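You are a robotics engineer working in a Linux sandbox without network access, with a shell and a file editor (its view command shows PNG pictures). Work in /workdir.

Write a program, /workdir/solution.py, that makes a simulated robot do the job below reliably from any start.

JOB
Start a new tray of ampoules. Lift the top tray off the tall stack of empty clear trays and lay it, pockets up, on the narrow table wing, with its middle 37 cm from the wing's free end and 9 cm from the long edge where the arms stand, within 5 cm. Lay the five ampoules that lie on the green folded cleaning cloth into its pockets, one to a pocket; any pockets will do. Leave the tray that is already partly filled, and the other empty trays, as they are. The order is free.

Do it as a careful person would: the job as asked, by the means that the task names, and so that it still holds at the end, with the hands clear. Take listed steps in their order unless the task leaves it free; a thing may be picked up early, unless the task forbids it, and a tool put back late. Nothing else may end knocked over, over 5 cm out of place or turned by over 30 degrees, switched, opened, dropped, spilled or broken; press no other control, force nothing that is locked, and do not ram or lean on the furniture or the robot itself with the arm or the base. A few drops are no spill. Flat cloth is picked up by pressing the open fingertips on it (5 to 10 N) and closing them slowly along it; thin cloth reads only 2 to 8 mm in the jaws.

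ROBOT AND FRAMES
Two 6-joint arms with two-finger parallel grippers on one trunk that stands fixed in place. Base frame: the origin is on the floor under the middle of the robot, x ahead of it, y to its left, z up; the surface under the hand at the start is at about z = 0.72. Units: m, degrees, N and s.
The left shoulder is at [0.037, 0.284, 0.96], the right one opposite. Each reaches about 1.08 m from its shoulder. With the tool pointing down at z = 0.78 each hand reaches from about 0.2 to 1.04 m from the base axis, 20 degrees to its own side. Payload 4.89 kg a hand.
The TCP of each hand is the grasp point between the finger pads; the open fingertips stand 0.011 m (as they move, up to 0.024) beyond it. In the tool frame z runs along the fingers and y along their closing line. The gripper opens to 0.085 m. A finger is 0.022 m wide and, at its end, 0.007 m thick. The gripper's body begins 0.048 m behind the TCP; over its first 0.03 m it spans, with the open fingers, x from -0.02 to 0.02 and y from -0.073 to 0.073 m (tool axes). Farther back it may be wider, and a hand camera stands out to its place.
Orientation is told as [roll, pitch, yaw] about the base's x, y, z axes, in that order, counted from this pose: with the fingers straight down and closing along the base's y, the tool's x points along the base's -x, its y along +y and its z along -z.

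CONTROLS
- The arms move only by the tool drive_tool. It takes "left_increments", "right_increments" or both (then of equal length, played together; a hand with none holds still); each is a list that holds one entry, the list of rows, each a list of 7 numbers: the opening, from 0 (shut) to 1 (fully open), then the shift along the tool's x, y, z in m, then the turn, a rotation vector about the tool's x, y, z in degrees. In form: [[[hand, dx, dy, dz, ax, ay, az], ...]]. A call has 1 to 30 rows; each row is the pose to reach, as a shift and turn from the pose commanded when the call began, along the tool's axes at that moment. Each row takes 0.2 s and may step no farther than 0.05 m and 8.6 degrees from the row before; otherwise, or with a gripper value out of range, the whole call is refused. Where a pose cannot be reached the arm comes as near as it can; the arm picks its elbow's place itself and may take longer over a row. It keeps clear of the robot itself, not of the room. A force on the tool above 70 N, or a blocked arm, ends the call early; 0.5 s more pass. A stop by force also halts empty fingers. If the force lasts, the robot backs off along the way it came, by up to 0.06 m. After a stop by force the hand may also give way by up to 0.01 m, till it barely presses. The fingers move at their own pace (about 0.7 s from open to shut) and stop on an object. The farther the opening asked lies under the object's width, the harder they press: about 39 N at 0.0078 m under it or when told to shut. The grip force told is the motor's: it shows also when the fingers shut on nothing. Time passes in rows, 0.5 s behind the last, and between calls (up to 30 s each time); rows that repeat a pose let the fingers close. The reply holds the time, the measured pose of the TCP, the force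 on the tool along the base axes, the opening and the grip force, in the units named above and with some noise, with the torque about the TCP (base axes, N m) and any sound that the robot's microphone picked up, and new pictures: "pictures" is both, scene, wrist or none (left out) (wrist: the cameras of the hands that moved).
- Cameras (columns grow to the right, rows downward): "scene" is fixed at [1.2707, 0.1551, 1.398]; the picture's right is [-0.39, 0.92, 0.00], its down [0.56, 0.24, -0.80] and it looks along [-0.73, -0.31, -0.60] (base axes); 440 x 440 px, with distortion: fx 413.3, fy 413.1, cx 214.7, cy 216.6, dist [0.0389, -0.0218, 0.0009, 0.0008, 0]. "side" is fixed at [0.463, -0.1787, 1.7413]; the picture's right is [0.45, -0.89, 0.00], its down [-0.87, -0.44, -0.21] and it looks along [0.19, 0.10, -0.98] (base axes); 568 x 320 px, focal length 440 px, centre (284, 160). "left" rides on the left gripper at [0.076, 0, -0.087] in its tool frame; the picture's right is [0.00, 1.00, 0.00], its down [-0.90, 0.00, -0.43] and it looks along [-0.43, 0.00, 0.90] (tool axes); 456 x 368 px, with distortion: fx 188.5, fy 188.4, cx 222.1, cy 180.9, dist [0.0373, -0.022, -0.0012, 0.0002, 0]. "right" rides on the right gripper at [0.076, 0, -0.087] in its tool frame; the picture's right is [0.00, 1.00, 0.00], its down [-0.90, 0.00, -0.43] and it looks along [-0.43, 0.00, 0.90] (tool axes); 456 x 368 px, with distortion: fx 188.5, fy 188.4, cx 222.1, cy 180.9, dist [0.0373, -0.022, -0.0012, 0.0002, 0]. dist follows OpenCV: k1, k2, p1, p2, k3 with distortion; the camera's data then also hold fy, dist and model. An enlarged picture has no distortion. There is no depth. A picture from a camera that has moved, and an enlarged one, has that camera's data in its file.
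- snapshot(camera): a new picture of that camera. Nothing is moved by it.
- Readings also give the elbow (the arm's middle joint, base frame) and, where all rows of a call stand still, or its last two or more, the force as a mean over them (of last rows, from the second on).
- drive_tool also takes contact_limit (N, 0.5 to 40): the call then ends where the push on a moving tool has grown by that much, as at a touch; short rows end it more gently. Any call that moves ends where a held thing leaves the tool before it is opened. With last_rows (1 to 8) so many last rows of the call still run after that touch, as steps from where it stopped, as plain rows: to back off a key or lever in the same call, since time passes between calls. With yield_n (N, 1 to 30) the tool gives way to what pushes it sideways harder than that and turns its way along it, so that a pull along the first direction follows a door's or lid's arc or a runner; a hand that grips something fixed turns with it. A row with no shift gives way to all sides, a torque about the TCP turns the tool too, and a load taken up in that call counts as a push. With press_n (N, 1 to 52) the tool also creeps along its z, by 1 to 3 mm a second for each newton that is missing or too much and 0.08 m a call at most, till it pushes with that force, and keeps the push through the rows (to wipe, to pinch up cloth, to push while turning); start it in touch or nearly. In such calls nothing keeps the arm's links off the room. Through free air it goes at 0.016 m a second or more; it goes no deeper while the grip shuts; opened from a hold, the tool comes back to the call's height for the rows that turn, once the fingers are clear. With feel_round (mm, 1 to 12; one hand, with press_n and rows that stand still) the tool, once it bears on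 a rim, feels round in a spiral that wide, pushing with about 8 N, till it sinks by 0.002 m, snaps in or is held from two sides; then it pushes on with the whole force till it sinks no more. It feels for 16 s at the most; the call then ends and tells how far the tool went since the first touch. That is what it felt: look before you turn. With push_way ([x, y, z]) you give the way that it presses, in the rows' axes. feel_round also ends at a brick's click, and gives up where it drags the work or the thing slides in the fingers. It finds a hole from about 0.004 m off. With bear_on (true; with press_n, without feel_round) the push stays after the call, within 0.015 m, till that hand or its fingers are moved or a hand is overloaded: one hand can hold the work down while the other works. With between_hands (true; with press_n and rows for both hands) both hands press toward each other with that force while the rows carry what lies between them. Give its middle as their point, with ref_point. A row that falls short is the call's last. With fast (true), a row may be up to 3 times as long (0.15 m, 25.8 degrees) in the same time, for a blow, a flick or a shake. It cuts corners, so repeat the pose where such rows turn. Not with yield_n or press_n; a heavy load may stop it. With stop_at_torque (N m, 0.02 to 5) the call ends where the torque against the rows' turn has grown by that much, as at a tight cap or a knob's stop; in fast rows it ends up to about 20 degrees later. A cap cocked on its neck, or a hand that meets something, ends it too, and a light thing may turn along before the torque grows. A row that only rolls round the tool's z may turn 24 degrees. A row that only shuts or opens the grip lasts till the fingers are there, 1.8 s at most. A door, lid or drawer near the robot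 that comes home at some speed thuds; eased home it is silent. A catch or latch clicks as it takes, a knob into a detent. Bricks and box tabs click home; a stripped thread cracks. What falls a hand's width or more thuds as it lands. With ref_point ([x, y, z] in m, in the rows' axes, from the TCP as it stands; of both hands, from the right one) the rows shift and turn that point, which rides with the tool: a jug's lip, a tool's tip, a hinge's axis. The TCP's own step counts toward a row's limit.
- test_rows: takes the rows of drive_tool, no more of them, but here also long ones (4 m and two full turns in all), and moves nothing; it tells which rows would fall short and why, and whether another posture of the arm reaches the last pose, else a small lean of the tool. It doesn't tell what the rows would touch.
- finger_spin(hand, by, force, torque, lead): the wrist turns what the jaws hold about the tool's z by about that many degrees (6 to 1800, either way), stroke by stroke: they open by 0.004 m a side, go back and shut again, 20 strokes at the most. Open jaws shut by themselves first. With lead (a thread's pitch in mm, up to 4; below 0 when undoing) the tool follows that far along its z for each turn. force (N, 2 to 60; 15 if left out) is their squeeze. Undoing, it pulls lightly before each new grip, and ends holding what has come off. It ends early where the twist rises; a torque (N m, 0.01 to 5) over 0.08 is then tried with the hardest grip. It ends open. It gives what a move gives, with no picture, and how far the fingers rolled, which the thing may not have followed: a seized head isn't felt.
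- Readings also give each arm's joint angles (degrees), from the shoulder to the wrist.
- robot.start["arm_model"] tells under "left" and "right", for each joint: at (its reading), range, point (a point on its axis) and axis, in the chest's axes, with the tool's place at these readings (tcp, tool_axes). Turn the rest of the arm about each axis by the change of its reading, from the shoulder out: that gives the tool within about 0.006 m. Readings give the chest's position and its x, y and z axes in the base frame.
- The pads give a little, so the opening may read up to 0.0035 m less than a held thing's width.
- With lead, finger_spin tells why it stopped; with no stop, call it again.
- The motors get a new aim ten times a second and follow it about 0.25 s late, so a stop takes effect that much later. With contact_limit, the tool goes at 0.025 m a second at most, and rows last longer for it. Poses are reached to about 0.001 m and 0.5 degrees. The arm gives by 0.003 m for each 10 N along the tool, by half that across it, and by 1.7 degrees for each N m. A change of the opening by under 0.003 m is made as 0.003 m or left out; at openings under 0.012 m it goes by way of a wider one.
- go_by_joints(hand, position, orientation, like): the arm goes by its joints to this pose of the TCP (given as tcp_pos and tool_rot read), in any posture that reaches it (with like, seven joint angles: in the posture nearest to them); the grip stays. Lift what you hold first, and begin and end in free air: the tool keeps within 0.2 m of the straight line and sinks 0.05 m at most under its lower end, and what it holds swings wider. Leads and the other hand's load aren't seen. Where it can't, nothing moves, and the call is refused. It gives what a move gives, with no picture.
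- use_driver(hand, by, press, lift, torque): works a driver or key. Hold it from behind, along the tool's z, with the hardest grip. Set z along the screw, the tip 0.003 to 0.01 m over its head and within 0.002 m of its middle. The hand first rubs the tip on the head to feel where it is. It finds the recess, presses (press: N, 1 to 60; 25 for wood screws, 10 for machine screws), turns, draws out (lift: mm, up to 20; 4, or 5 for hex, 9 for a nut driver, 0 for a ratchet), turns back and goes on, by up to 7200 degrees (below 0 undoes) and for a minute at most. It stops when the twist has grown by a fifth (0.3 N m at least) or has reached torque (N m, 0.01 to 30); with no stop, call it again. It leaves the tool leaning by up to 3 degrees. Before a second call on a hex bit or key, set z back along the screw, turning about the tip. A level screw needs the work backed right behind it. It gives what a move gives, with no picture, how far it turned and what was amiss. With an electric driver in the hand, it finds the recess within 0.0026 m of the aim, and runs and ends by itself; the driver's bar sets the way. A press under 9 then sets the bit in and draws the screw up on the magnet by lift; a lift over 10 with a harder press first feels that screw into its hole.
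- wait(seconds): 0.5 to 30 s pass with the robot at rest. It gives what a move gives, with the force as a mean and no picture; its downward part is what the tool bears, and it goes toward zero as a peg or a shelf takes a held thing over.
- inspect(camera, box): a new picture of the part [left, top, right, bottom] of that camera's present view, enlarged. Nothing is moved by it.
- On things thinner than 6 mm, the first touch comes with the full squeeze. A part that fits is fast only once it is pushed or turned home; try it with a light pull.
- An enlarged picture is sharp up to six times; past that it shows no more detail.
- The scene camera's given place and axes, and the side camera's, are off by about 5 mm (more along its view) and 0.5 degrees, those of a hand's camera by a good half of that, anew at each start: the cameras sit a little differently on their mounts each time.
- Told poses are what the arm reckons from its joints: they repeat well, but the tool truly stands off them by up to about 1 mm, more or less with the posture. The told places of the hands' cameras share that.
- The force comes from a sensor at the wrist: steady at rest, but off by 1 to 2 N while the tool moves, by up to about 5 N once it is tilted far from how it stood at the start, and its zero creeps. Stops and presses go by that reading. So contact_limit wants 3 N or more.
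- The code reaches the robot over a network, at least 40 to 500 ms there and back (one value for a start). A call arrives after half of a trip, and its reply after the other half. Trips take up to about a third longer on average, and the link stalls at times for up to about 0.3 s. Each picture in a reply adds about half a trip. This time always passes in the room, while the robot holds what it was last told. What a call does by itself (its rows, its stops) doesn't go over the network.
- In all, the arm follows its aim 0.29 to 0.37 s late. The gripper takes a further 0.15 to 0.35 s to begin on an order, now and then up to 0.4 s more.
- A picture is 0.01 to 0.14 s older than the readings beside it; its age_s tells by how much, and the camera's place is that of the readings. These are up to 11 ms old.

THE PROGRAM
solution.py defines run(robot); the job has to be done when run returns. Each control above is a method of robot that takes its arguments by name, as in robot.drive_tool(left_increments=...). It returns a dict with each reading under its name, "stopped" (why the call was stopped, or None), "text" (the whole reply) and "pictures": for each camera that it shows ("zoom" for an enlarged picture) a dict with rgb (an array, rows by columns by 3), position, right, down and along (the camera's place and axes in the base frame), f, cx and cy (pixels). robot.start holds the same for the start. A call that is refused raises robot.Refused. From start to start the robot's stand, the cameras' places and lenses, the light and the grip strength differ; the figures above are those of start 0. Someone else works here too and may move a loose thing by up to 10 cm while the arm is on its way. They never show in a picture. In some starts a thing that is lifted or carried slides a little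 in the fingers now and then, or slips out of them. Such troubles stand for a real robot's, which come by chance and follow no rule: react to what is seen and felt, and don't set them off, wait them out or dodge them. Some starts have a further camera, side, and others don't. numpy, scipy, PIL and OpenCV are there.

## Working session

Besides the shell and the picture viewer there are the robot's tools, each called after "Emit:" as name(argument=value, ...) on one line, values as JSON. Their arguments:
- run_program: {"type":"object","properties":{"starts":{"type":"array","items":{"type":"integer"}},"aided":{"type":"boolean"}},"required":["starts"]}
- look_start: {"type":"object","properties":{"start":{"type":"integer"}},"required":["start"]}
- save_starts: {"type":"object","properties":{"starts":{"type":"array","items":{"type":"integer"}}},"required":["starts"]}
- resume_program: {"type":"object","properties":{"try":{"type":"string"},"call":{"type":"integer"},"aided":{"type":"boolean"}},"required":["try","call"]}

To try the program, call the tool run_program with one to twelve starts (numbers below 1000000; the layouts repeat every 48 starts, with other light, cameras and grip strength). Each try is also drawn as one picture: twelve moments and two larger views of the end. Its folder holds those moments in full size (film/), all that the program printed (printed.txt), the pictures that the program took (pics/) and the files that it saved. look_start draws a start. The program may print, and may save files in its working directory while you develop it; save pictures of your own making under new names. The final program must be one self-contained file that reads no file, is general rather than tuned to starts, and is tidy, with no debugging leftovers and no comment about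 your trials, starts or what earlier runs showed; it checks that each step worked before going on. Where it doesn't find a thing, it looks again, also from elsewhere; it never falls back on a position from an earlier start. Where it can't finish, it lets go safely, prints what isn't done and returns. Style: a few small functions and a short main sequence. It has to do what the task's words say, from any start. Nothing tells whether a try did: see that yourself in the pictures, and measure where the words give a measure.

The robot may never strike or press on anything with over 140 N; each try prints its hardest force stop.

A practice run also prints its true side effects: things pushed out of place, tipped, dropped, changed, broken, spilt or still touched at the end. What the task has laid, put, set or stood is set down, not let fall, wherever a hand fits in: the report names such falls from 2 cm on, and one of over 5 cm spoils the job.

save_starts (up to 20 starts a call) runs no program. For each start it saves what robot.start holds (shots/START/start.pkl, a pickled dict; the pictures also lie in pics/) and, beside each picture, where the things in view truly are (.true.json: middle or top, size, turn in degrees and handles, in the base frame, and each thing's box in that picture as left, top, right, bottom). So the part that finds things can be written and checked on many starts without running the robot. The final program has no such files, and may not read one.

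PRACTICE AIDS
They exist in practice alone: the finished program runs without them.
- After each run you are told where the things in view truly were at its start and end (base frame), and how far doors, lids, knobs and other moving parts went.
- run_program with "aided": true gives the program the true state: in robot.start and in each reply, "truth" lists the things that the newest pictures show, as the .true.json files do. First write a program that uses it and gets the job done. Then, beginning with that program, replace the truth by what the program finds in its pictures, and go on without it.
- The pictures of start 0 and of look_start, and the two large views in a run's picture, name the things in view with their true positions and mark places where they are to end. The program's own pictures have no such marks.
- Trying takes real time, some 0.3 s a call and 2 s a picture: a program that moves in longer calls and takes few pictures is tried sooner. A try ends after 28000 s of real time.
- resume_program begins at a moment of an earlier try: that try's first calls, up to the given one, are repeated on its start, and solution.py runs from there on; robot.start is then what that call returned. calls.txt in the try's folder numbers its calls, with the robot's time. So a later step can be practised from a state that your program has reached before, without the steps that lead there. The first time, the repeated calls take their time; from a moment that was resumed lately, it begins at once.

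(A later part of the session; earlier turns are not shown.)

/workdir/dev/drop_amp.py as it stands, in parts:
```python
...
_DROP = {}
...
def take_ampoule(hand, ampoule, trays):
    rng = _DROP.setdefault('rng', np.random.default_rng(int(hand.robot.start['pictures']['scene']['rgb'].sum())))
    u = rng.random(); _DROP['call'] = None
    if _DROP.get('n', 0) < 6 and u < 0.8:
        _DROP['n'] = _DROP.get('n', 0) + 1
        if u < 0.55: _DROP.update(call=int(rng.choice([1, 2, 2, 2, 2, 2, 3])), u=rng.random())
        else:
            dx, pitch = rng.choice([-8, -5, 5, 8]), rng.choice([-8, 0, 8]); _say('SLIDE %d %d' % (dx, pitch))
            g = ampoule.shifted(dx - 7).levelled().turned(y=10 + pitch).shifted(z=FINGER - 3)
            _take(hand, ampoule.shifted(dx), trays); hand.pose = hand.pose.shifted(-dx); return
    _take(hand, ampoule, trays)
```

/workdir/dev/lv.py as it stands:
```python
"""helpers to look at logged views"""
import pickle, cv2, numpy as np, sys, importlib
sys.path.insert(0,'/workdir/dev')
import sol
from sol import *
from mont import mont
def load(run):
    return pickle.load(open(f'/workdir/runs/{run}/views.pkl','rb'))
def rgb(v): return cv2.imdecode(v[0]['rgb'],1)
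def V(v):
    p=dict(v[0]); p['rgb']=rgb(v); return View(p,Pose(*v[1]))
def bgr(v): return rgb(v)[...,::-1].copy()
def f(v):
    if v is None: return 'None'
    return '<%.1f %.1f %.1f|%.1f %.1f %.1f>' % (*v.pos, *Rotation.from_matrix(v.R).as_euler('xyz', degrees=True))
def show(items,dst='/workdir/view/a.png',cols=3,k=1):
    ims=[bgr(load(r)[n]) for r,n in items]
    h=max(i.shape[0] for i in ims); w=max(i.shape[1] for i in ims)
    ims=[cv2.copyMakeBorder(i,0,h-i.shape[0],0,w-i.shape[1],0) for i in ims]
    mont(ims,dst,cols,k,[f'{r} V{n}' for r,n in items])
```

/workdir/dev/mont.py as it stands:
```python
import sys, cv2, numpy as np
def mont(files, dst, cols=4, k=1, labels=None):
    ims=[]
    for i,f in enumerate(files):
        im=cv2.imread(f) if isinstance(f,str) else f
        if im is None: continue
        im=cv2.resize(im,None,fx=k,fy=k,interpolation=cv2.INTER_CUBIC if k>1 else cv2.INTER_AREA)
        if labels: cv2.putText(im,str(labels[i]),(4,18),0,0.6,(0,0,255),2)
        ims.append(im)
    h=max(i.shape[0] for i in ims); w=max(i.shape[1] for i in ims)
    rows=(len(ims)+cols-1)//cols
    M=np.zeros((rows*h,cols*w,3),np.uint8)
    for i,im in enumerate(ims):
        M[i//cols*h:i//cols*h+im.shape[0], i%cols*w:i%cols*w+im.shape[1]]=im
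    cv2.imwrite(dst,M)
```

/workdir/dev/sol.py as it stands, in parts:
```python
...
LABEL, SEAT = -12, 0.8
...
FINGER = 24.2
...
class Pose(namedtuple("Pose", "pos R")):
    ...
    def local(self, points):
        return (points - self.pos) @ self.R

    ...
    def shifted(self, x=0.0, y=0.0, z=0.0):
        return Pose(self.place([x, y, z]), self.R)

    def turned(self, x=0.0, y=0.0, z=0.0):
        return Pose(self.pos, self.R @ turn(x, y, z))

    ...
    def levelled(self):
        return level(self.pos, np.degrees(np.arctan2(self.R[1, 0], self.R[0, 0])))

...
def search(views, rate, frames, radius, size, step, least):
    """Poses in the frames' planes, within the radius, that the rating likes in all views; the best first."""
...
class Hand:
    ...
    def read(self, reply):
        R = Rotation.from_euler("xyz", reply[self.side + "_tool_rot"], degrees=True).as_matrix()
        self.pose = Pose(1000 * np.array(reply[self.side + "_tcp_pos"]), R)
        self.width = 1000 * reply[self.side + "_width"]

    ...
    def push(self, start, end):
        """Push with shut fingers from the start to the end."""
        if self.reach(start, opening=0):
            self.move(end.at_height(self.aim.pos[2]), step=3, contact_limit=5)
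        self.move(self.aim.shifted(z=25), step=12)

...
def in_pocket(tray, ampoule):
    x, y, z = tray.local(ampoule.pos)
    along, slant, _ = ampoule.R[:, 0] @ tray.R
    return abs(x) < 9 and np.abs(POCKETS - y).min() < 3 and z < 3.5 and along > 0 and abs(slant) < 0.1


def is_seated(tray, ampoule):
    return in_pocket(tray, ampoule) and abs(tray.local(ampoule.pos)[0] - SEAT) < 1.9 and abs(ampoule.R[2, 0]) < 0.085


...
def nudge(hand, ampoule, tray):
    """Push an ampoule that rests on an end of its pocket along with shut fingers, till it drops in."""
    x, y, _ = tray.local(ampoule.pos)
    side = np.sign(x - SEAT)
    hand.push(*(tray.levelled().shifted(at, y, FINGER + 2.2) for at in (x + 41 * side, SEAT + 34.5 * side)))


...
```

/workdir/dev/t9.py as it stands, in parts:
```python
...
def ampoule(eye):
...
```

Emit:
run_program(starts=[2,3,4,5], aided=true)

```text
start 2: the program ran to its end; ended at 288 s after 162 calls; force stops 0; side effects: none; picture: runs/024_start2/film.png
truly, at the start (base frame, m): empty ampoule tray middle [0.806, -0.079, 0.771], turned -88.0 degrees; narrow table wing top [0.69, -0.03, 0.72], turned -90.0 degrees; ampoule middle [0.636, 0.095, 0.745], turned -90.0 degrees; empty ampoule tray top [0.806, -0.079, 0.768], turned -88.0 degrees; ampoule middle [0.636, 0.14, 0.745], turned -90.0 degrees; ampoule middle [0.636, 0.185, 0.745], turned -90.0 degrees; ampoule middle [0.636, 0.23, 0.745], turned -90.0 degrees; ampoule middle [0.696, 0.16, 0.745], turned -90.0 degrees; long carton flap middle [0.646, -0.378, 0.798], turned to 204.1 degrees (shut 0.0, open 170.0); empty ampoule tray middle [0.739, -0.252, 0.73], turned -179.0 degrees; empty ampoule tray middle [0.74, -0.252, 0.723], turned -178.0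 degrees; folded cleaning cloth middle [0.63, 0.16, 0.73], turned -90.0 degrees; ampoule middle [0.675, -0.154, 0.726], turned -87.0 degrees; ampoule middle [0.674, -0.141, 0.726], turned -87.0 degrees; begun ampoule tray middle [0.674, -0.148, 0.723], turned -87.0 degrees; ampoule middle [0.673, -0.128, 0.726], turned -87.0 degrees
truly, at the end (base frame, m): empty ampoule tray middle [0.589, -0.077, 0.723], turned -94.0 degrees; narrow table wing top [0.69, -0.03, 0.72], turned -90.0 degrees; ampoule middle [0.586, -0.135, 0.726], turned -95.0 degrees; empty ampoule tray top [0.589, -0.077, 0.721], turned -94.0 degrees; ampoule middle [0.586, -0.109, 0.726], turned -93.0 degrees; ampoule middle [0.591, -0.057, 0.726], turned -93.0 degrees; ampoule middle [0.592, -0.031, 0.726], turned -94.0 degrees; ampoule middle [0.589, -0.083, 0.726], turned -94.0 degrees; short carton flap middle [0.513, -0.559, 0.824], turned to 3.9 degrees (shut 0.0, open 170.0); ampoule middle [0.604, -0.467, 0.779], turned 79.0 degrees; ampoule middle [0.547, -0.535, 0.769], turned -104.0 degrees; ampoule middle [0.596, -0.524, 0.78], turned -21.0 degrees; ampoule middle [0.571, -0.562, 0.778], turned -66.0 degrees; ampoule middle [0.57, -0.551, 0.775], turned -67.0 degrees; ampoule middle [0.622, -0.478, 0.778], turned 106.0 degrees; ampoule middle [0.618, -0.47, 0.772], turned 101.0 degrees
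truly, parts that move: long carton flap turns from 0 (shut) to 170 (open) degrees: 204.1 at the start, 204.1 to 204.1 on the way, 204.1 at the end; short carton flap turns from 0 (shut) to 170 (open) degrees: 3.9 at the start, 3.9 to 3.9 on the way, 3.9 at the end; carton side panel turns from 86 (shut) to 0 (open) degrees: 0.9 at the start, 0.9 to 0.9 on the way, 0.9 at the end; carton front panel turns from 86 (shut) to 0 (open) degrees: 0.9 at the start, 0.9 to 0.9 on the way, 0.9 at the end; carton side panel turns from 86 (shut) to 0 (open) degrees: 0.9 at the start, 0.9 to 0.9 on the way, 0.9 at the end; carton end flap turns from 0 (shut) to 92 (open) degrees: 0 at the start, 0 to 0 on the way, 0 at the end; carton side panel turns from 86 (shut) to 0 (open) degrees: 0.9 at the start, 0.9 to 0.9 on the way, 0.9 at the end
Done: the new tray lies at its place with five ampoules in its pockets.
t 287.8 trays 1 amps 5 nudges 2 slips 0

start 3: the program ran to its end; ended at 257 s after 160 calls; force stops 0; side effects: none; picture: runs/024_start3/film.png
truly, at the start (base frame, m): empty ampoule tray middle [0.906, -0.129, 0.771], turned -88.0 degrees; narrow table wing top [0.79, -0.08, 0.72], turned -90.0 degrees; ampoule middle [0.736, 0.045, 0.745], turned -90.0 degrees; empty ampoule tray top [0.906, -0.129, 0.768], turned -88.0 degrees; ampoule middle [0.736, 0.09, 0.745], turned -90.0 degrees; ampoule middle [0.736, 0.135, 0.745], turned -90.0 degrees; ampoule middle [0.736, 0.18, 0.745], turned -90.0 degrees; ampoule middle [0.796, 0.11, 0.745], turned -90.0 degrees; long carton flap middle [0.746, -0.428, 0.798], turned to 204.1 degrees (shut 0.0, open 170.0); folded cleaning cloth middle [0.73, 0.11, 0.73], turned -90.0 degrees; ampoule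 middle [0.775, -0.204, 0.726], turned -87.0 degrees; ampoule middle [0.774, -0.191, 0.726], turned -87.0 degrees; ampoule middle [0.773, -0.178, 0.726], turned -87.0 degrees; begun ampoule tray middle [0.774, -0.198, 0.723], turned -87.0 degrees; ampoule middle [0.773, -0.165, 0.726], turned -87.0 degrees; ampoule middle [0.772, -0.152, 0.726], turned -87.0 degrees
truly, at the end (base frame, m): empty ampoule tray middle [0.689, -0.122, 0.723], turned -91.0 degrees; narrow table wing top [0.79, -0.08, 0.72], turned -90.0 degrees; ampoule middle [0.688, -0.18, 0.726], turned -91.0 degrees; empty ampoule tray top [0.689, -0.122, 0.721], turned -91.0 degrees; ampoule middle [0.688, -0.155, 0.726], turned -91.0 degrees; ampoule middle [0.69, -0.103, 0.726], turned -91.0 degrees; ampoule middle [0.69, -0.076, 0.726], turned -91.0 degrees; ampoule middle [0.689, -0.128, 0.726], turned -91.0 degrees; short carton flap middle [0.613, -0.609, 0.824], turned to 3.9 degrees (shut 0.0, open 170.0); ampoule middle [0.639, -0.54, 0.769], turned -29.0 degrees; ampoule middle [0.658, -0.532, 0.776], turned -54.0 degrees; ampoule middle [0.667, -0.5, 0.774], turned 80.0 degrees; ampoule middle [0.658, -0.553, 0.773], turned 87.0 degrees; ampoule middle [0.668, -0.535, 0.769], turned -53.0 degrees; ampoule middle [0.679, -0.493, 0.769], turned -90.0 degrees; ampoule middle [0.692, -0.508, 0.769], turned -86.0 degrees
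truly, parts that move: long carton flap turns from 0 (shut) to 170 (open) degrees: 204.1 at the start, 204.1 to 204.1 on the way, 204.1 at the end; short carton flap turns from 0 (shut) to 170 (open) degrees: 3.9 at the start, 3.9 to 3.9 on the way, 3.9 at the end; carton side panel turns from 86 (shut) to 0 (open) degrees: 0.9 at the start, 0.9 to 0.9 on the way, 0.9 at the end; carton front panel turns from 86 (shut) to 0 (open) degrees: 0.9 at the start, 0.9 to 0.9 on the way, 0.9 at the end; carton end flap turns from 0 (shut) to 92 (open) degrees: 0 at the start, 0 to 0 on the way, 0 at the end; carton end flap turns from 0 (shut) to 92 (open) degrees: 0 at the start, 0 to 0 on the way, 0 at the end; carton end flap turns from 0 (shut) to 92 (open) degrees: 0 at the start, 0 to 0 on the way, 0 at the end
Done: the new tray lies at its place with five ampoules in its pockets.
t 256.8 trays 1 amps 5 nudges 2 slips 0

start 4: the program ran to its end; ended at 426 s after 250 calls; force stops 0; side effects: none; picture: runs/024_start4/film.png
truly, at the start (base frame, m): empty ampoule tray middle [0.806, -0.129, 0.771], turned -88.0 degrees; narrow table wing top [0.69, -0.08, 0.72], turned -90.0 degrees; ampoule middle [0.636, 0.045, 0.745], turned -90.0 degrees; empty ampoule tray top [0.806, -0.129, 0.768], turned -88.0 degrees; ampoule middle [0.636, 0.09, 0.745], turned -90.0 degrees; ampoule middle [0.636, 0.135, 0.745], turned -90.0 degrees; ampoule middle [0.636, 0.18, 0.745], turned -90.0 degrees; ampoule middle [0.696, 0.11, 0.745], turned -90.0 degrees; long carton flap middle [0.646, -0.428, 0.798], turned to 204.1 degrees (shut 0.0, open 170.0); ampoule middle [0.679, -0.51, 0.779], turned -40.0 degrees; ampoule middle [0.694, -0.511, 0.781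], turned 138.0 degrees; ampoule middle [0.645, -0.526, 0.776], turned 96.0 degrees; ampoule middle [0.678, -0.523, 0.776], turned -42.0 degrees; ampoule middle [0.604, -0.517, 0.779], turned 79.0 degrees; empty ampoule tray middle [0.74, -0.302, 0.73], turned -179.0 degrees; ampoule middle [0.682, -0.534, 0.779], turned -25.0 degrees
truly, at the end (base frame, m): empty ampoule tray middle [0.584, -0.122, 0.723], turned -84.0 degrees; narrow table wing top [0.69, -0.08, 0.72], turned -90.0 degrees; ampoule middle [0.591, -0.18, 0.726], turned -84.0 degrees; empty ampoule tray top [0.584, -0.122, 0.721], turned -84.0 degrees; ampoule middle [0.588, -0.155, 0.726], turned 95.0 degrees; ampoule middle [0.582, -0.103, 0.726], turned -85.0 degrees; ampoule middle [0.579, -0.077, 0.726], turned -84.0 degrees; ampoule middle [0.586, -0.129, 0.728], turned -85.0 degrees; short carton flap middle [0.514, -0.609, 0.824], turned to 3.9 degrees (shut 0.0, open 170.0); ampoule middle [0.558, -0.532, 0.776], turned -54.0 degrees; ampoule middle [0.539, -0.54, 0.769], turned -29.0 degrees; ampoule middle [0.604, -0.517, 0.779], turned 79.0 degrees; ampoule middle [0.568, -0.535, 0.769], turned -53.0 degrees; long carton flap middle [0.646, -0.428, 0.798], turned to 204.1 degrees (shut 0.0, open 170.0); ampoule middle [0.558, -0.553, 0.773], turned 87.0 degrees; ampoule middle [0.553, -0.575, 0.769], turned 84.0 degrees
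truly, parts that move: long carton flap turns from 0 (shut) to 170 (open) degrees: 204.1 at the start, 204.1 to 204.1 on the way, 204.1 at the end; short carton flap turns from 0 (shut) to 170 (open) degrees: 3.9 at the start, 3.9 to 3.9 on the way, 3.9 at the end; carton end flap turns from 0 (shut) to 92 (open) degrees: 0 at the start, 0 to 0 on the way, 0 at the end; carton side panel turns from 86 (shut) to 0 (open) degrees: 0.9 at the start, 0.9 to 0.9 on the way, 0.9 at the end; carton front panel turns from 86 (shut) to 0 (open) degrees: 0.9 at the start, 0.9 to 0.9 on the way, 0.9 at the end; carton end flap turns from 0 (shut) to 92 (open) degrees: 0 at the start, 0 to 0 on the way, 0 at the end; carton end flap turns from 0 (shut) to 92 (open) degrees: 0 at the start, 0 to 0 on the way, 0 at the end; carton side panel turns from 86 (shut) to 0 (open) degrees: 0.9 at the start, 0.9 to 0.9 on the way, 0.9 at the end
Done: the new tray lies at its place with five ampoules in its pockets.
t 425.6 trays 2 amps 7 nudges 6 slips 1

start 5: the program ran to its end; ended at 301 s after 182 calls; force stops 0; side effects: none; picture: runs/024_start5/film.png
truly, at the start (base frame, m): empty ampoule tray middle [0.856, -0.129, 0.771], turned -88.0 degrees; narrow table wing top [0.74, -0.08, 0.72], turned -90.0 degrees; ampoule middle [0.686, 0.045, 0.745], turned -90.0 degrees; empty ampoule tray top [0.856, -0.129, 0.768], turned -88.0 degrees; ampoule middle [0.686, 0.09, 0.745], turned -90.0 degrees; ampoule middle [0.686, 0.135, 0.745], turned -90.0 degrees; ampoule middle [0.686, 0.18, 0.745], turned -90.0 degrees; ampoule middle [0.746, 0.11, 0.745], turned -90.0 degrees; ampoule middle [0.723, -0.178, 0.726], turned -87.0 degrees; ampoule middle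 [0.724, -0.191, 0.726], turned -87.0 degrees; ampoule middle [0.723, -0.165, 0.726], turned -87.0 degrees; ampoule middle [0.725, -0.204, 0.726], turned -87.0 degrees; ampoule middle [0.722, -0.152, 0.726], turned -87.0 degrees; ampoule middle [0.721, -0.139, 0.726], turned -87.0 degrees; begun ampoule tray middle [0.724, -0.198, 0.723], turned -87.0 degrees; long carton flap middle [0.696, -0.428, 0.798], turned to 204.1 degrees (shut 0.0, open 170.0)
truly, at the end (base frame, m): empty ampoule tray middle [0.633, -0.126, 0.723], turned -90.0 degrees; narrow table wing top [0.74, -0.08, 0.72], turned -90.0 degrees; ampoule middle [0.633, -0.184, 0.726], turned -90.0 degrees; empty ampoule tray top [0.633, -0.126, 0.721], turned -90.0 degrees; ampoule middle [0.635, -0.158, 0.726], turned -89.0 degrees; ampoule middle [0.633, -0.107, 0.726], turned -90.0 degrees; ampoule middle [0.634, -0.08, 0.726], turned 91.0 degrees; ampoule middle [0.633, -0.133, 0.726], turned -90.0 degrees; short carton flap middle [0.563, -0.609, 0.824], turned to 3.9 degrees (shut 0.0, open 170.0); ampoule middle [0.608, -0.532, 0.776], turned -54.0 degrees; ampoule middle [0.608, -0.553, 0.773], turned 87.0 degrees; ampoule middle [0.654, -0.517, 0.779], turned 79.0 degrees; long carton flap middle [0.696, -0.428, 0.798], turned to 204.1 degrees (shut 0.0, open 170.0); ampoule middle [0.631, -0.568, 0.78], turned -113.0 degrees; ampoule middle [0.646, -0.574, 0.78], turned -21.0 degrees; ampoule middle [0.668, -0.52, 0.772], turned 101.0 degrees
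truly, parts that move: long carton flap turns from 0 (shut) to 170 (open) degrees: 204.1 at the start, 204.1 to 204.1 on the way, 204.1 at the end; short carton flap turns from 0 (shut) to 170 (open) degrees: 3.9 at the start, 3.9 to 3.9 on the way, 3.9 at the end; carton end flap turns from 0 (shut) to 92 (open) degrees: 0 at the start, 0 to 0 on the way, 0 at the end; carton side panel turns from 86 (shut) to 0 (open) degrees: 0.9 at the start, 0.9 to 0.9 on the way, 0.9 at the end; carton side panel turns from 86 (shut) to 0 (open) degrees: 0.9 at the start, 0.9 to 0.9 on the way, 0.9 at the end; carton front panel turns from 86 (shut) to 0 (open) degrees: 0.9 at the start, 0.9 to 0.9 on the way, 0.9 at the end; carton end flap turns from 0 (shut) to 92 (open) degrees: 0 at the start, 0 to 0 on the way, 0 at the end; carton end flap turns from 0 (shut) to 92 (open) degrees: 0 at the start, 0 to 0 on the way, 0 at the end
Done: the new tray lies at its place with five ampoules in its pockets.
t 301.2 trays 1 amps 6 nudges 2 slips 0
```

```bash
cd /workdir/dev; python al.py 024_start2 024_start3 024_start4 024_start5 | cut -c1-200; python -c "
from lv import *
show([(r,len(load(r))-k) for r in ('024_start4','024_start5') for k in (2,1)],cols=4,k=1)"
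```

```text
== 024_start2
  63.3 #33 l V9 TRAY [593.0, -76.0, 726.0, -0.0] 
  73.0 #39 m   move (41.9 171.0 19.2 p-0.2 y0) -58.50] V12
  73.0 #39 SLIDE 5 -8
  98.2 #55 l V15 TRAY [589.0, -76.0, 726.0, -4.0] [-59]
 107.9 #61 m   move (33.1 218.6 19.5 p0.2 y4) -32.50] V18
 138.3 #77 l V21 TRAY [588.0, -77.0, 726.0, -4.0] [-59] [-32]
 148.1 #83 m   move (91.0 243.4 18.5 p0.1 y4) -6.50] V24
 148.1 #83 SLIDE -5 0
 173.7 #99 l V27 TRAY [588.0, -77.0, 726.0, -4.0] [-59] [-32] [-6]
 183.1 #105    move (29.3 263.9 19.3 p0.1 y4) 19.50] V30
 183.1 #105 SLIDE -8 -8
 209.8 #121  V33 TRAY [588.0, -77.0, 726.0, -4.0] [-59] [-32] [-7] (5.5 19.6 2.1 p-3.6 y0)
 209.8 #121    nudge (5.5 19.6 2.1 p-3.6 y0)
 225.3 #130  V35 TRAY [588.0, -77.0, 726.0, -4.0] [-59] [-32] [-6] [20]
 235.1 #136    move (26.5 308.9 18.5 p0.2 y4) 45.50] V38
 255.8 #145 DROPPED at row 1 of 3
 264.7 #152  V41 TRAY [588.0, -77.0, 726.0, -4.0] [-59] [-32] [-6] [20] (4.1 45.3 1.9 p-3.0 y-1)
 264.7 #152    nudge (4.1 45.3 1.9 p-3.0 y-1)
 280.8 #161  V43 TRAY [588.0, -77.0, 726.0, -4.0] [-59] [-32] [-6] [20] [45]
== 024_start3
  60.1 #33 l V9 TRAY [690.0, -121.0, 726.0, 0.0] 
  68.5 #39 m   move (46.9 166.1 18.9 p-0.3 y-0) -58.50] V12
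  92.7 #55 l V15 TRAY [689.0, -122.0, 726.0, -1.0] [-58]
 101.1 #61 m   move (45.3 212.7 18.9 p-0.2 y1) -32.50] V18
 116.0 #70 DROPPED at row 0 of 3
 124.6 #77 l V21 TRAY [689.0, -122.0, 726.0, -1.0] [-58] (5.1 -32.4 1.7 p-4.5 y-0)
 124.6 #77 n   nudge (5.1 -32.4 1.7 p-4.5 y-0)
 139.2 #86 l V23 TRAY [689.0, -122.0, 726.0, -1.0] [-58] [-32]
 147.8 #92 m   move (105.3 233.4 18.6 p0.2 y0) -6.50] V26
 162.0 #99 DROPPED at row 8 of 10
 170.5 #106  V28 TRAY [689.0, -122.0, 726.0, -1.0] [-58] [-32] (4.8 -6.9 2.0 p-4.0 y-1)
 170.5 #106    nudge (4.8 -6.9 2.0 p-4.0 y-1)
 184.9 #115  V30 TRAY [689.0, -122.0, 726.0, -1.0] [-58] [-32] [-6]
 193.0 #121    move (45.1 257.7 18.3 p-0.5 y0) 19.50] V33
 193.0 #121 SLIDE -5 0
 217.6 #137  V36 TRAY [689.0, -122.0, 726.0, -1.0] [-58] [-32] [-6] [19]
 226.3 #143    move (44.0 301.0 18.0 p-0.1 y1) 45.50] V39
 241.3 #152 DROPPED at row 1 of 3
 249.6 #159  V42 TRAY [689.0, -122.0, 726.0, -1.0] [-58] [-32] [-6] [20] [46]
== 024_start4
  83.2 #46 l V11 TRAY [590.0, -123.0, 726.0, 0.0] 
  92.6 #52 m   move (46.8 168.7 18.5 p-0.2 y-0) -58.50] V14
  92.6 #52 SLIDE -5 0
 117.6 #68 l V17 TRAY [591.0, -123.0, 726.0, 0.0] [-58]
 127.0 #74 m   move (46.4 213.3 18.9 p-0.0 y-0) -32.50] V20
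 144.9 #81 DROPPED at row 3 of 10
 153.6 #88 l V22 TRAY [591.0, -123.0, 726.0, 0.0] [-59]
 163.0 #94 m   move (46.2 83.7 -2.1 p0.1 y17) -32.50] V25
 175.8 #100 DROPPED at row 1 of 3
 184.9 #107  V27 TRAY [590.0, -123.0, 726.0, 0.0] [-58]
 194.5 #113    move (44.2 83.6 -1.4 p0.5 y16) -32.50] V30
 211.4 #122 DROPPED at row 1 of 3
 220.3 #129  V33 TRAY [590.0, -123.0, 726.0, 1.0] [-58] (5.8 -32.3 1.9 p-3.9 y-0)
 220.3 #129    nudge (5.8 -32.3 1.9 p-3.9 y-0)
 228.3 #132   l 4 rows open 0 -> [ 636.8 -155.1  755.2] [-0.2, 0.0, 1.3] w 0.0 gf 18.2 F [0.1, 0.8, -0.6] lim STOP the force on the tool changed by as
 235.0 #138  V35 TRAY [590.0, -123.0, 726.0, 1.0] [-58] (5.9 -32.4 1.6 p-3.7 y-0)
 235.0 #138    nudge (5.9 -32.4 1.6 p-3.7 y-0)
 243.5 #141   l 4 rows open 0 -> [ 637.5 -154.   755.4] [-0.1, -0.2, 0.9] w 0.0 gf 17.7 F [0.1, 1.0, 0.8] lim STOP the force on the tool changed by as
 250.2 #147  V37 TRAY [590.0, -123.0, 726.0, 1.0] [-58] (5.9 -32.5 1.8 p-4.1 y-0)
 250.2 #147    nudge (5.9 -32.5 1.8 p-4.1 y-0)
 258.4 #150   l 4 rows open 0 -> [ 637.4 -154.6  755.6] [0.1, 0.0, 0.9] w 0.0 gf 17.7 F [-0.1, 0.7, 2.0] lim STOP the force on the tool changed by as
 265.2 #156  V39 TRAY [590.0, -123.0, 726.0, 1.0] [-58] (5.9 -32.4 1.7 p-3.9 y-0)
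 265.2 #156    nudge (5.9 -32.4 1.7 p-3.9 y-0)
 273.8 #159   l 4 rows open 0 -> [ 637.7 -154.4  755.4] [0.0, 0.3, 1.1] w 0.0 gf 16.4 F [0.1, 0.1, 1.1] lim STOP the force on the tool changed by as m
 280.5 #165  V41 TRAY [590.0, -123.0, 726.0, 1.0] [-58] (5.9 -32.4 1.6 p-4.2 y-0)
 280.5 #165    nudge (5.9 -32.4 1.6 p-4.2 y-0)
 289.8 #168   l 4 rows open 0 -> [ 637.8 -154.4  755.4] [-0.1, -0.3, 1.1] w 0.0 gf 15.8 F [0.0, 1.3, 1.6] lim STOP the force on the tool changed by as
 296.6 #174  V43 TRAY [590.0, -123.0, 726.0, 1.0] [-58] (5.9 -32.5 1.6 p-4.3 y-0)
 296.6 #174    nudge (5.9 -32.5 1.6 p-4.3 y-0)
 312.1 #183  V45 TRAY [590.0, -123.0, 726.0, 1.0] [-59] [-33]
 322.1 #189    move (111.1 231.5 17.5 p0.2 y-1) -6.50] V48
 322.1 #189 SLIDE -5 0
 347.4 #205  V51 TRAY [590.0, -123.0, 726.0, 1.0] [-58] [-33] [-7]
 357.2 #211    move (51.5 258.0 17.8 p-0.2 y-1) 19.50] V54
 382.5 #227  V57 TRAY [588.0, -122.0, 726.0, 2.0] [-58] [-32] [-7] [19]
 392.7 #233    move (59.0 301.5 17.7 p0.1 y-2) 45.50] V60
 392.7 #233 SLIDE 5 0
 418.5 #249  V63 TRAY [584.0, -122.0, 726.0, 6.0] [-58] [-33] [-7] [19] [45]
== 024_start5
  64.6 #35 l V10 TRAY [637.0, -126.0, 726.0, 0.0] 
  73.5 #41 m   move (48.9 170.5 19.3 p-0.7 y-0) -58.50] V13
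  87.9 #48 DROPPED at row 7 of 9
  96.7 #55 l V15 TRAY [637.0, -126.0, 726.0, 0.0] (2.2 -59.1 2.1 p1.8 y-4)
 105.3 #61 m   move (49.6 215.8 18.7 p-0.5 y-0) -32.50] V18
 105.3 #61 SLIDE 8 8
 131.3 #77 l V21 TRAY [634.0, -126.0, 726.0, -1.0] [-58] (-6.2 -32.6 1.6 p11.0 y1)
 131.3 #77 n   nudge (-6.2 -32.6 1.6 p11.0 y1)
 147.5 #86 l V23 TRAY [635.0, -126.0, 726.0, -1.0] [-58] [-32]
 156.2 #92 m   move (108.9 237.7 18.4 p-0.5 y0) -6.50] V26
 180.3 #108  V29 TRAY [634.0, -126.0, 726.0, -0.0] [-58] [-32] [-7]
 188.8 #114    move (51.7 261.2 19.4 p-0.2 y-0) 19.50] V32
 213.8 #130  V35 TRAY [633.0, -126.0, 726.0, 0.0] [-58] [-32] [-7] [19]
 222.8 #136    move (55.2 305.6 19.2 p-0.0 y-0) 45.50] V38
 236.4 #143 DROPPED at row 5 of 10
 245.2 #150  V40 TRAY [633.0, -126.0, 726.0, 0.0] [-58] [-32] [-7] [19]
 253.7 #156    move (20.9 105.7 -1.6 p-0.2 y2) 45.50] V43
 253.7 #156 SLIDE -5 -8
 278.5 #172  V46 TRAY [633.0, -126.0, 727.0, 0.0] [-58] [-32] [-7] [19] (2.7 46.3 1.1 p-1.1 y2)
 278.5 #172    nudge (2.7 46.3 1.1 p-1.1 y2)
 293.9 #181  V48 TRAY [633.0, -126.0, 726.0, 0.0] [-58] [-32] [-7] [19] [46]
```

View /workdir/view/a.png

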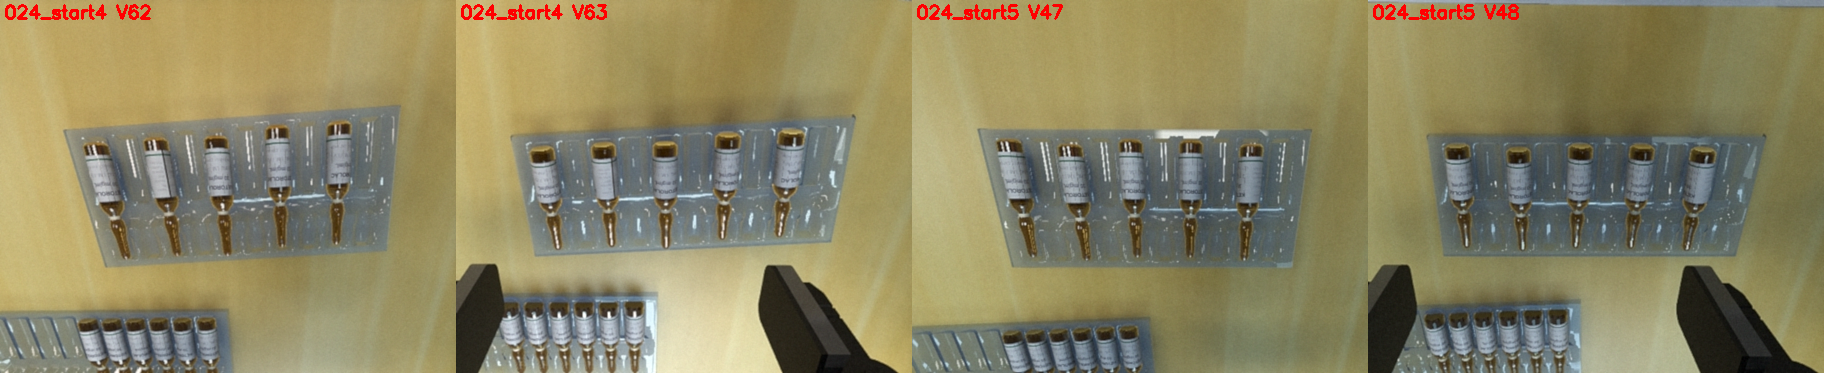

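```bash
cd /workdir/dev; cat > t24.py <<'E'
import sys,re,glob,numpy as np,pickle
from scipy.spatial.transform import Rotation as Ro
def poses(s): return [np.array([float(x) for x in m.replace('|',' ').split()]) for m in re.findall(r'<([^<>]*)>',s)]
rows=[]
for pat in sys.argv[1:]:
  for d in sorted(glob.glob(f'/workdir/runs/{pat}')):
    D=pickle.load(open(d+'/views.pkl','rb'))
    for l in open(d+'/log.txt'):
        if re.search(r' V\d+$',l): v=int(l.split()[-1][1:])
        if 'look_into_tray ->' in l:
            P=poses(l.split('->',1)[1])
            T=[np.array(t['centre'])*1000 for n in (v,v-1) for t in (D[n][2] or []) if t['name']=='ampoule']
            if not T: continue
            for a in P[1:]:
                t=P[0]; R=Ro.from_euler('xyz',t[3:],degrees=True).as_matrix(); A=Ro.from_euler('xyz',a[3:],degrees=True).as_matrix()
                p=(a[:3]-t[:3])@R; ax=A[:,0]@R; c=min(T,key=lambda c:np.linalg.norm(c-a[:3]))
                if np.linalg.norm(c-a[:3])<5: rows.append((c[2],p[0],p[2],-np.degrees(np.arcsin(ax[2])),a[2],d[-11:],v))
for z in sorted({r[0] for r in rows}):
    S=np.array([r[1:5] for r in rows if r[0]==z]); print(z,len(S),'x,z,pitch,absz pct 0,1,50,99,100:',np.round(np.percentile(S,[0,1,50,99,100],axis=0).T,1).tolist())
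for r in rows:
    if (r[0]>726 and -3<r[1]<3.5) or (r[0]==726 and r[2]>0.8): print(np.round(r[:5],1),r[5:])
E
python t24.py '017_*' '020_*' '024_*'
```

```text
726.0 203 x,z,pitch,absz pct 0,1,50,99,100: [[-0.5, -0.5, 1.1, 1.9, 2.0], [-0.6, -0.5, 0.1, 0.6, 0.6], [-2.9, -2.5, -0.9, 0.2, 0.3], [725.4, 725.5, 726.4, 727.2, 727.3]]
728.0 16 x,z,pitch,absz pct 0,1,50,99,100: [[-6.2, -5.0, 4.9, 5.9, 5.9], [0.9, 0.9, 1.7, 2.1, 2.1], [-4.5, -4.5, -3.7, 9.6, 11.0], [727.1, 727.2, 728.0, 728.5, 728.5]]
[728.    2.5   1.3  -1.7 727.5] ('/024_start4', 51)
[728.    2.4   1.3  -1.2 727.6] ('/024_start4', 57)
[728.    2.5   0.9  -1.4 727.1] ('/024_start4', 63)
[728.    2.2   2.1   1.8 728.5] ('/024_start5', 15)
[728.    2.7   1.1  -1.1 727.8] ('/024_start5', 46)
```

```bash
cd /workdir/dev; python - <<'E'
s=open('sol.py').read()
s=s.replace('''    return in_pocket(tray, ampoule) and abs(tray.local(ampoule.pos)[0] - SEAT) < 1.9 and abs(ampoule.R[2, 0]) < 0.085
''','''    x, _, z = tray.local(ampoule.pos)
    return in_pocket(tray, ampoule) and abs(x - SEAT) + z < 2.25 and abs(ampoule.R[2, 0]) < 0.085
''')
s=s.replace('''    hand.push(*(tray.levelled().shifted(at, y, FINGER + 2.2) for at in (x + 41 * side, SEAT + 34.5 * side)))
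''','''    hand.push(*(tray.levelled().shifted(at, y, FINGER + 2.2).turned(z=-90) for at in (x + 36 * side, SEAT + 30 * side)))
''')
open('sol.py','w').write(s)
h=open('drop_amp.py').read()
h=h.replace("if _DROP.get('n', 0) < 6 and u < 0.8:","if _DROP.get('n', 0) < 8 and u < 0.85:").replace("if u < 0.55: _DROP.update(call=int(rng.choice([1, 2, 2, 2, 2, 2, 3])), u=rng.random())","if u < 0.7: _DROP.update(call=int(rng.choice([2, 2, 2, 2, 2, 2, 2, 3])), u=rng.uniform(0.25, 0.9))")
open('drop_amp.py','w').write(h)
E
cd ..; cat dev/sol.py dev/hook.py dev/drop_amp.py > solution.py
```

```text
(no output)
```

Emit:
run_program(starts=[13,14,15,16], aided=true)

```text
start 13: the program ran to its end; ended at 643 s after 377 calls; force stops 0; side effects: none; picture: runs/025_start13/film.png
truly, at the start (base frame, m): empty ampoule tray middle [0.906, -0.079, 0.771], turned -88.0 degrees; narrow table wing top [0.79, -0.03, 0.72], turned -90.0 degrees; ampoule middle [0.736, 0.095, 0.745], turned -90.0 degrees; empty ampoule tray top [0.906, -0.079, 0.768], turned -88.0 degrees; ampoule middle [0.736, 0.14, 0.745], turned -90.0 degrees; ampoule middle [0.736, 0.185, 0.745], turned -90.0 degrees; ampoule middle [0.736, 0.23, 0.745], turned -90.0 degrees; ampoule middle [0.796, 0.16, 0.745], turned -90.0 degrees; folded cleaning cloth middle [0.73, 0.16, 0.73], turned -90.0 degrees; ampoule middle [0.774, -0.141, 0.726], turned -87.0 degrees; ampoule middle [0.775, -0.154, 0.726], turned -87.0 degrees; ampoule middle [0.773, -0.128, 0.726], turned -87.0 degrees; ampoule middle [0.773, -0.115, 0.726], turned -87.0 degrees; ampoule middle [0.772, -0.102, 0.726], turned -87.0 degrees; ampoule middle [0.771, -0.089, 0.726], turned -87.0 degrees; long carton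 flap middle [0.746, -0.378, 0.798], turned to 204.1 degrees (shut 0.0, open 170.0)
truly, at the end (base frame, m): empty ampoule tray middle [0.682, -0.066, 0.723], turned -90.0 degrees; narrow table wing top [0.79, -0.03, 0.72], turned -90.0 degrees; ampoule middle [0.682, -0.125, 0.726], turned 90.0 degrees; empty ampoule tray top [0.682, -0.066, 0.721], turned -90.0 degrees; ampoule middle [0.712, 0.071, 0.725], turned -91.0 degrees; ampoule middle [0.737, 0.184, 0.745], turned -90.0 degrees; ampoule middle [0.737, 0.229, 0.745], turned -90.0 degrees; ampoule middle [0.797, 0.159, 0.745], turned -90.0 degrees; short carton flap middle [0.613, -0.559, 0.824], turned to 3.9 degrees (shut 0.0, open 170.0); ampoule middle [0.658, -0.482, 0.776], turned -54.0 degrees; ampoule middle [0.658, -0.503, 0.773], turned 87.0 degrees; ampoule middle [0.653, -0.525, 0.769], turned 84.0 degrees; ampoule middle [0.682, -0.516, 0.769], turned -94.0 degrees; ampoule middle [0.681, -0.518, 0.78], turned -113.0 degrees; ampoule middle [0.704, -0.467, 0.779], turned 79.0 degrees; ampoule middle [0.671, -0.562, 0.778], turned -66.0 degrees
truly, parts that move: long carton flap turns from 0 (shut) to 170 (open) degrees: 204.1 at the start, 204.1 to 204.1 on the way, 204.1 at the end; short carton flap turns from 0 (shut) to 170 (open) degrees: 3.9 at the start, 3.9 to 3.9 on the way, 3.9 at the end; carton side panel turns from 86 (shut) to 0 (open) degrees: 0.9 at the start, 0.9 to 0.9 on the way, 0.9 at the end; carton front panel turns from 86 (shut) to 0 (open) degrees: 0.9 at the start, 0.9 to 0.9 on the way, 0.9 at the end; carton end flap turns from 0 (shut) to 92 (open) degrees: 0 at the start, 0 to 0 on the way, 0 at the end; carton side panel turns from 86 (shut) to 0 (open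) degrees: 0.9 at the start, 0.9 to 0.9 on the way, 0.9 at the end; carton side panel turns from 86 (shut) to 0 (open) degrees: 0.9 at the start, 0.9 to 0.9 on the way, 0.9 at the end
Not done: not all five ampoules lie in pockets
t 643.0 trays 3 amps 18 nudges 1 slips 1

start 14: the program ran to its end; ended at 632 s after 368 calls; force stops 0; side effects: none; picture: runs/025_start14/film.png
truly, at the start (base frame, m): empty ampoule tray middle [0.806, -0.079, 0.771], turned -88.0 degrees; narrow table wing top [0.69, -0.03, 0.72], turned -90.0 degrees; ampoule middle [0.636, 0.095, 0.745], turned -90.0 degrees; empty ampoule tray top [0.806, -0.079, 0.768], turned -88.0 degrees; ampoule middle [0.636, 0.14, 0.745], turned -90.0 degrees; ampoule middle [0.636, 0.185, 0.745], turned -90.0 degrees; ampoule middle [0.636, 0.23, 0.745], turned -90.0 degrees; ampoule middle [0.696, 0.16, 0.745], turned -90.0 degrees; long carton flap middle [0.646, -0.378, 0.798], turned to 204.1 degrees (shut 0.0, open 170.0); ampoule middle [0.675, -0.154, 0.726], turned -87.0 degrees; empty ampoule tray middle [0.739, -0.252, 0.73], turned -179.0 degrees; ampoule middle [0.674, -0.141, 0.726], turned -87.0 degrees; begun ampoule tray middle [0.674, -0.148, 0.723], turned -87.0 degrees; ampoule middle [0.673, -0.128, 0.726], turned -87.0 degrees; empty ampoule tray middle [0.74, -0.252, 0.723], turned -178.0 degrees; folded cleaning cloth middle [0.63, 0.16, 0.73], turned -90.0 degrees
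truly, at the end (base frame, m): empty ampoule tray middle [0.594, -0.071, 0.723], turned -90.0 degrees; narrow table wing top [0.69, -0.03, 0.72], turned -90.0 degrees; ampoule middle [0.608, 0.071, 0.725], turned -76.0 degrees; empty ampoule tray top [0.594, -0.071, 0.721], turned -90.0 degrees; ampoule middle [0.636, 0.139, 0.745], turned -90.0 degrees; ampoule middle [0.636, 0.184, 0.745], turned -90.0 degrees; ampoule middle [0.636, 0.228, 0.745], turned -90.0 degrees; ampoule middle [0.696, 0.159, 0.745], turned -90.0 degrees; short carton flap middle [0.513, -0.559, 0.824], turned to 3.9 degrees (shut 0.0, open 170.0); ampoule middle [0.558, -0.503, 0.773], turned 87.0 degrees; ampoule middle [0.604, -0.467, 0.779], turned 79.0 degrees; ampoule middle [0.522, -0.56, 0.769], turned -37.0 degrees; ampoule middle [0.547, -0.535, 0.769], turned -104.0 degrees; ampoule middle [0.581, -0.518, 0.78], turned -113.0 degrees; ampoule middle [0.582, -0.516, 0.769], turned -94.0 degrees; ampoule middle [0.596, -0.524, 0.78], turned -21.0 degrees
truly, parts that move: long carton flap turns from 0 (shut) to 170 (open) degrees: 204.1 at the start, 204.1 to 204.1 on the way, 204.1 at the end; short carton flap turns from 0 (shut) to 170 (open) degrees: 3.9 at the start, 3.9 to 3.9 on the way, 3.9 at the end; carton side panel turns from 86 (shut) to 0 (open) degrees: 0.9 at the start, 0.9 to 0.9 on the way, 0.9 at the end; carton front panel turns from 86 (shut) to 0 (open) degrees: 0.9 at the start, 0.9 to 0.9 on the way, 0.9 at the end; carton end flap turns from 0 (shut) to 92 (open) degrees: 0 at the start, 0 to 0 on the way, 0 at the end; carton end flap turns from 0 (shut) to 92 (open) degrees: 0 at the start, 0 to 0 on the way, 0 at the end; carton side panel turns from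 86 (shut) to 0 (open) degrees: 0.9 at the start, 0.9 to 0.9 on the way, 0.9 at the end; carton side panel turns from 86 (shut) to 0 (open) degrees: 0.9 at the start, 0.9 to 0.9 on the way, 0.9 at the end
Not done: not all five ampoules lie in pockets
t 631.6 trays 2 amps 19 nudges 0 slips 0

start 15: the program ran to its end; ended at 1038 s after 437 calls; force stops 0; side effects: none; picture: runs/025_start15/film.png
truly, at the start (base frame, m): empty ampoule tray middle [0.906, -0.129, 0.771], turned -88.0 degrees; narrow table wing top [0.79, -0.08, 0.72], turned -90.0 degrees; ampoule middle [0.736, 0.045, 0.745], turned -90.0 degrees; empty ampoule tray top [0.906, -0.129, 0.768], turned -88.0 degrees; ampoule middle [0.736, 0.09, 0.745], turned -90.0 degrees; ampoule middle [0.736, 0.135, 0.745], turned -90.0 degrees; ampoule middle [0.736, 0.18, 0.745], turned -90.0 degrees; ampoule middle [0.796, 0.11, 0.745], turned -90.0 degrees; ampoule middle [0.773, -0.178, 0.726], turned -87.0 degrees; ampoule middle [0.773, -0.165, 0.726], turned -87.0 degrees; ampoule middle [0.774, -0.191, 0.726], turned -87.0 degrees; ampoule middle [0.772, -0.152, 0.726], turned -87.0 degrees; ampoule middle [0.775, -0.204, 0.726], turned -87.0 degrees; ampoule middle [0.771, -0.139, 0.726], turned -87.0 degrees; begun ampoule tray middle [0.774, -0.198, 0.723], turned -87.0 degrees; folded cleaning cloth middle [0.73, 0.11, 0.73], turned -90.0 degrees
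truly, at the end (base frame, m): empty ampoule tray middle [0.678, -0.205, 0.723], turned -103.0 degrees; narrow table wing top [0.79, -0.08, 0.72], turned -90.0 degrees; ampoule middle [0.671, -0.257, 0.731], turned -73.0 degrees; empty ampoule tray top [0.678, -0.205, 0.721], turned -103.0 degrees; ampoule middle [0.701, -0.062, 0.725], turned -89.0 degrees; ampoule middle [0.736, 0.135, 0.745], turned -90.0 degrees; ampoule middle [0.736, 0.18, 0.745], turned -90.0 degrees; ampoule middle [0.796, 0.11, 0.745], turned -90.0 degrees; short carton flap middle [0.613, -0.609, 0.824], turned to 3.9 degrees (shut 0.0, open 170.0); ampoule middle [0.639, -0.54, 0.769], turned -29.0 degrees; ampoule middle [0.658, -0.532, 0.776], turned -54.0 degrees; ampoule middle [0.667, -0.5, 0.774], turned 80.0 degrees; ampoule middle [0.658, -0.553, 0.773], turned 87.0 degrees; ampoule middle [0.668, -0.535, 0.769], turned -53.0 degrees; ampoule middle [0.679, -0.493, 0.769], turned -90.0 degrees; ampoule middle [0.692, -0.508, 0.769], turned -86.0 degrees
truly, parts that move: short carton flap turns from 0 (shut) to 170 (open) degrees: 3.9 at the start, 3.9 to 3.9 on the way, 3.9 at the end; carton side panel turns from 86 (shut) to 0 (open) degrees: 0.9 at the start, 0.9 to 0.9 on the way, 0.9 at the end; carton front panel turns from 86 (shut) to 0 (open) degrees: 0.9 at the start, 0.9 to 0.9 on the way, 0.9 at the end; carton end flap turns from 0 (shut) to 92 (open) degrees: 0 at the start, 0 to 0 on the way, 0 at the end; carton end flap turns from 0 (shut) to 92 (open) degrees: 0 at the start, 0 to 0 on the way, 0 at the end; carton side panel turns from 86 (shut) to 0 (open) degrees: 0.9 at the start, 0.9 to 0.9 on the way, 0.9 at the end; carton side panel turns from 86 (shut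) to 0 (open) degrees: 0.9 at the start, 0.9 to 0.9 on the way, 0.9 at the end; carton end flap turns from 0 (shut) to 92 (open) degrees: 0 at the start, 0 to 0 on the way, 0 at the end
Not done: not all five ampoules lie in pockets
t 1038.0 trays 8 amps 12 nudges 1 slips 4

start 16: the program ran to its end; ended at 1952 s after 653 calls; force stops 0; side effects: none; picture: runs/025_start16/film.png
truly, at the start (base frame, m): empty ampoule tray middle [0.806, -0.129, 0.771], turned -88.0 degrees; narrow table wing top [0.69, -0.08, 0.72], turned -90.0 degrees; ampoule middle [0.636, 0.045, 0.745], turned -90.0 degrees; empty ampoule tray top [0.806, -0.129, 0.768], turned -88.0 degrees; ampoule middle [0.636, 0.09, 0.745], turned -90.0 degrees; ampoule middle [0.636, 0.135, 0.745], turned -90.0 degrees; ampoule middle [0.636, 0.18, 0.745], turned -90.0 degrees; ampoule middle [0.696, 0.11, 0.745], turned -90.0 degrees; ampoule middle [0.672, -0.152, 0.726], turned -87.0 degrees; ampoule middle [0.673, -0.165, 0.726], turned -87.0 degrees; ampoule middle [0.671, -0.139, 0.726], turned -87.0 degrees; ampoule middle [0.673, -0.178, 0.726], turned -87.0 degrees; ampoule middle [0.674, -0.191, 0.726], turned -87.0 degrees; ampoule middle [0.675, -0.204, 0.726], turned -87.0 degrees; begun ampoule tray middle [0.674, -0.198, 0.723], turned -87.0 degrees; carton end flap middle [0.809, 0.174, 0.729], turned to 0.0 degrees (shut 0.0, open 92.0)
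truly, at the end (base frame, m): empty ampoule tray middle [0.6, -0.139, 0.723], turned -90.0 degrees; narrow table wing top [0.69, -0.08, 0.72], turned -90.0 degrees; ampoule middle [0.599, -0.197, 0.726], turned -89.0 degrees; empty ampoule tray top [0.6, -0.139, 0.721], turned -90.0 degrees; ampoule middle [0.6, -0.171, 0.726], turned 90.0 degrees; ampoule middle [0.6, -0.08, 0.726], turned -89.0 degrees; ampoule middle [0.636, 0.179, 0.745], turned -90.0 degrees; ampoule middle [0.599, -0.145, 0.726], turned 90.0 degrees; short carton flap middle [0.513, -0.609, 0.824], turned to 3.9 degrees (shut 0.0, open 170.0); ampoule middle [0.558, -0.532, 0.776], turned -54.0 degrees; ampoule middle [0.539, -0.54, 0.769], turned -29.0 degrees; ampoule middle [0.604, -0.517, 0.779], turned 79.0 degrees; ampoule middle [0.568, -0.535, 0.769], turned -53.0 degrees; long carton flap middle [0.646, -0.428, 0.798], turned to 204.1 degrees (shut 0.0, open 170.0); ampoule middle [0.558, -0.553, 0.773], turned 87.0 degrees; ampoule middle [0.553, -0.575, 0.769], turned 84.0 degrees
truly, parts that move: carton end flap turns from 0 (shut) to 92 (open) degrees: 0 at the start, 0 to 0 on the way, 0 at the end; short carton flap turns from 0 (shut) to 170 (open) degrees: 3.9 at the start, 3.9 to 3.9 on the way, 3.9 at the end; carton side panel turns from 86 (shut) to 0 (open) degrees: 0.9 at the start, 0.9 to 0.9 on the way, 0.9 at the end; long carton flap turns from 0 (shut) to 170 (open) degrees: 204.1 at the start, 204.1 to 204.1 on the way, 204.1 at the end; carton side panel turns from 86 (shut) to 0 (open) degrees: 0.9 at the start, 0.9 to 0.9 on the way, 0.9 at the end; carton front panel turns from 86 (shut) to 0 (open) degrees: 0.9 at the start, 0.9 to 0.9 on the way, 0.9 at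 the end; carton side panel turns from 86 (shut) to 0 (open) degrees: 0.9 at the start, 0.9 to 0.9 on the way, 0.9 at the end
Not done: the new tray does not lie at its place
t 1952.2 trays 11 amps 11 nudges 0 slips 2
```

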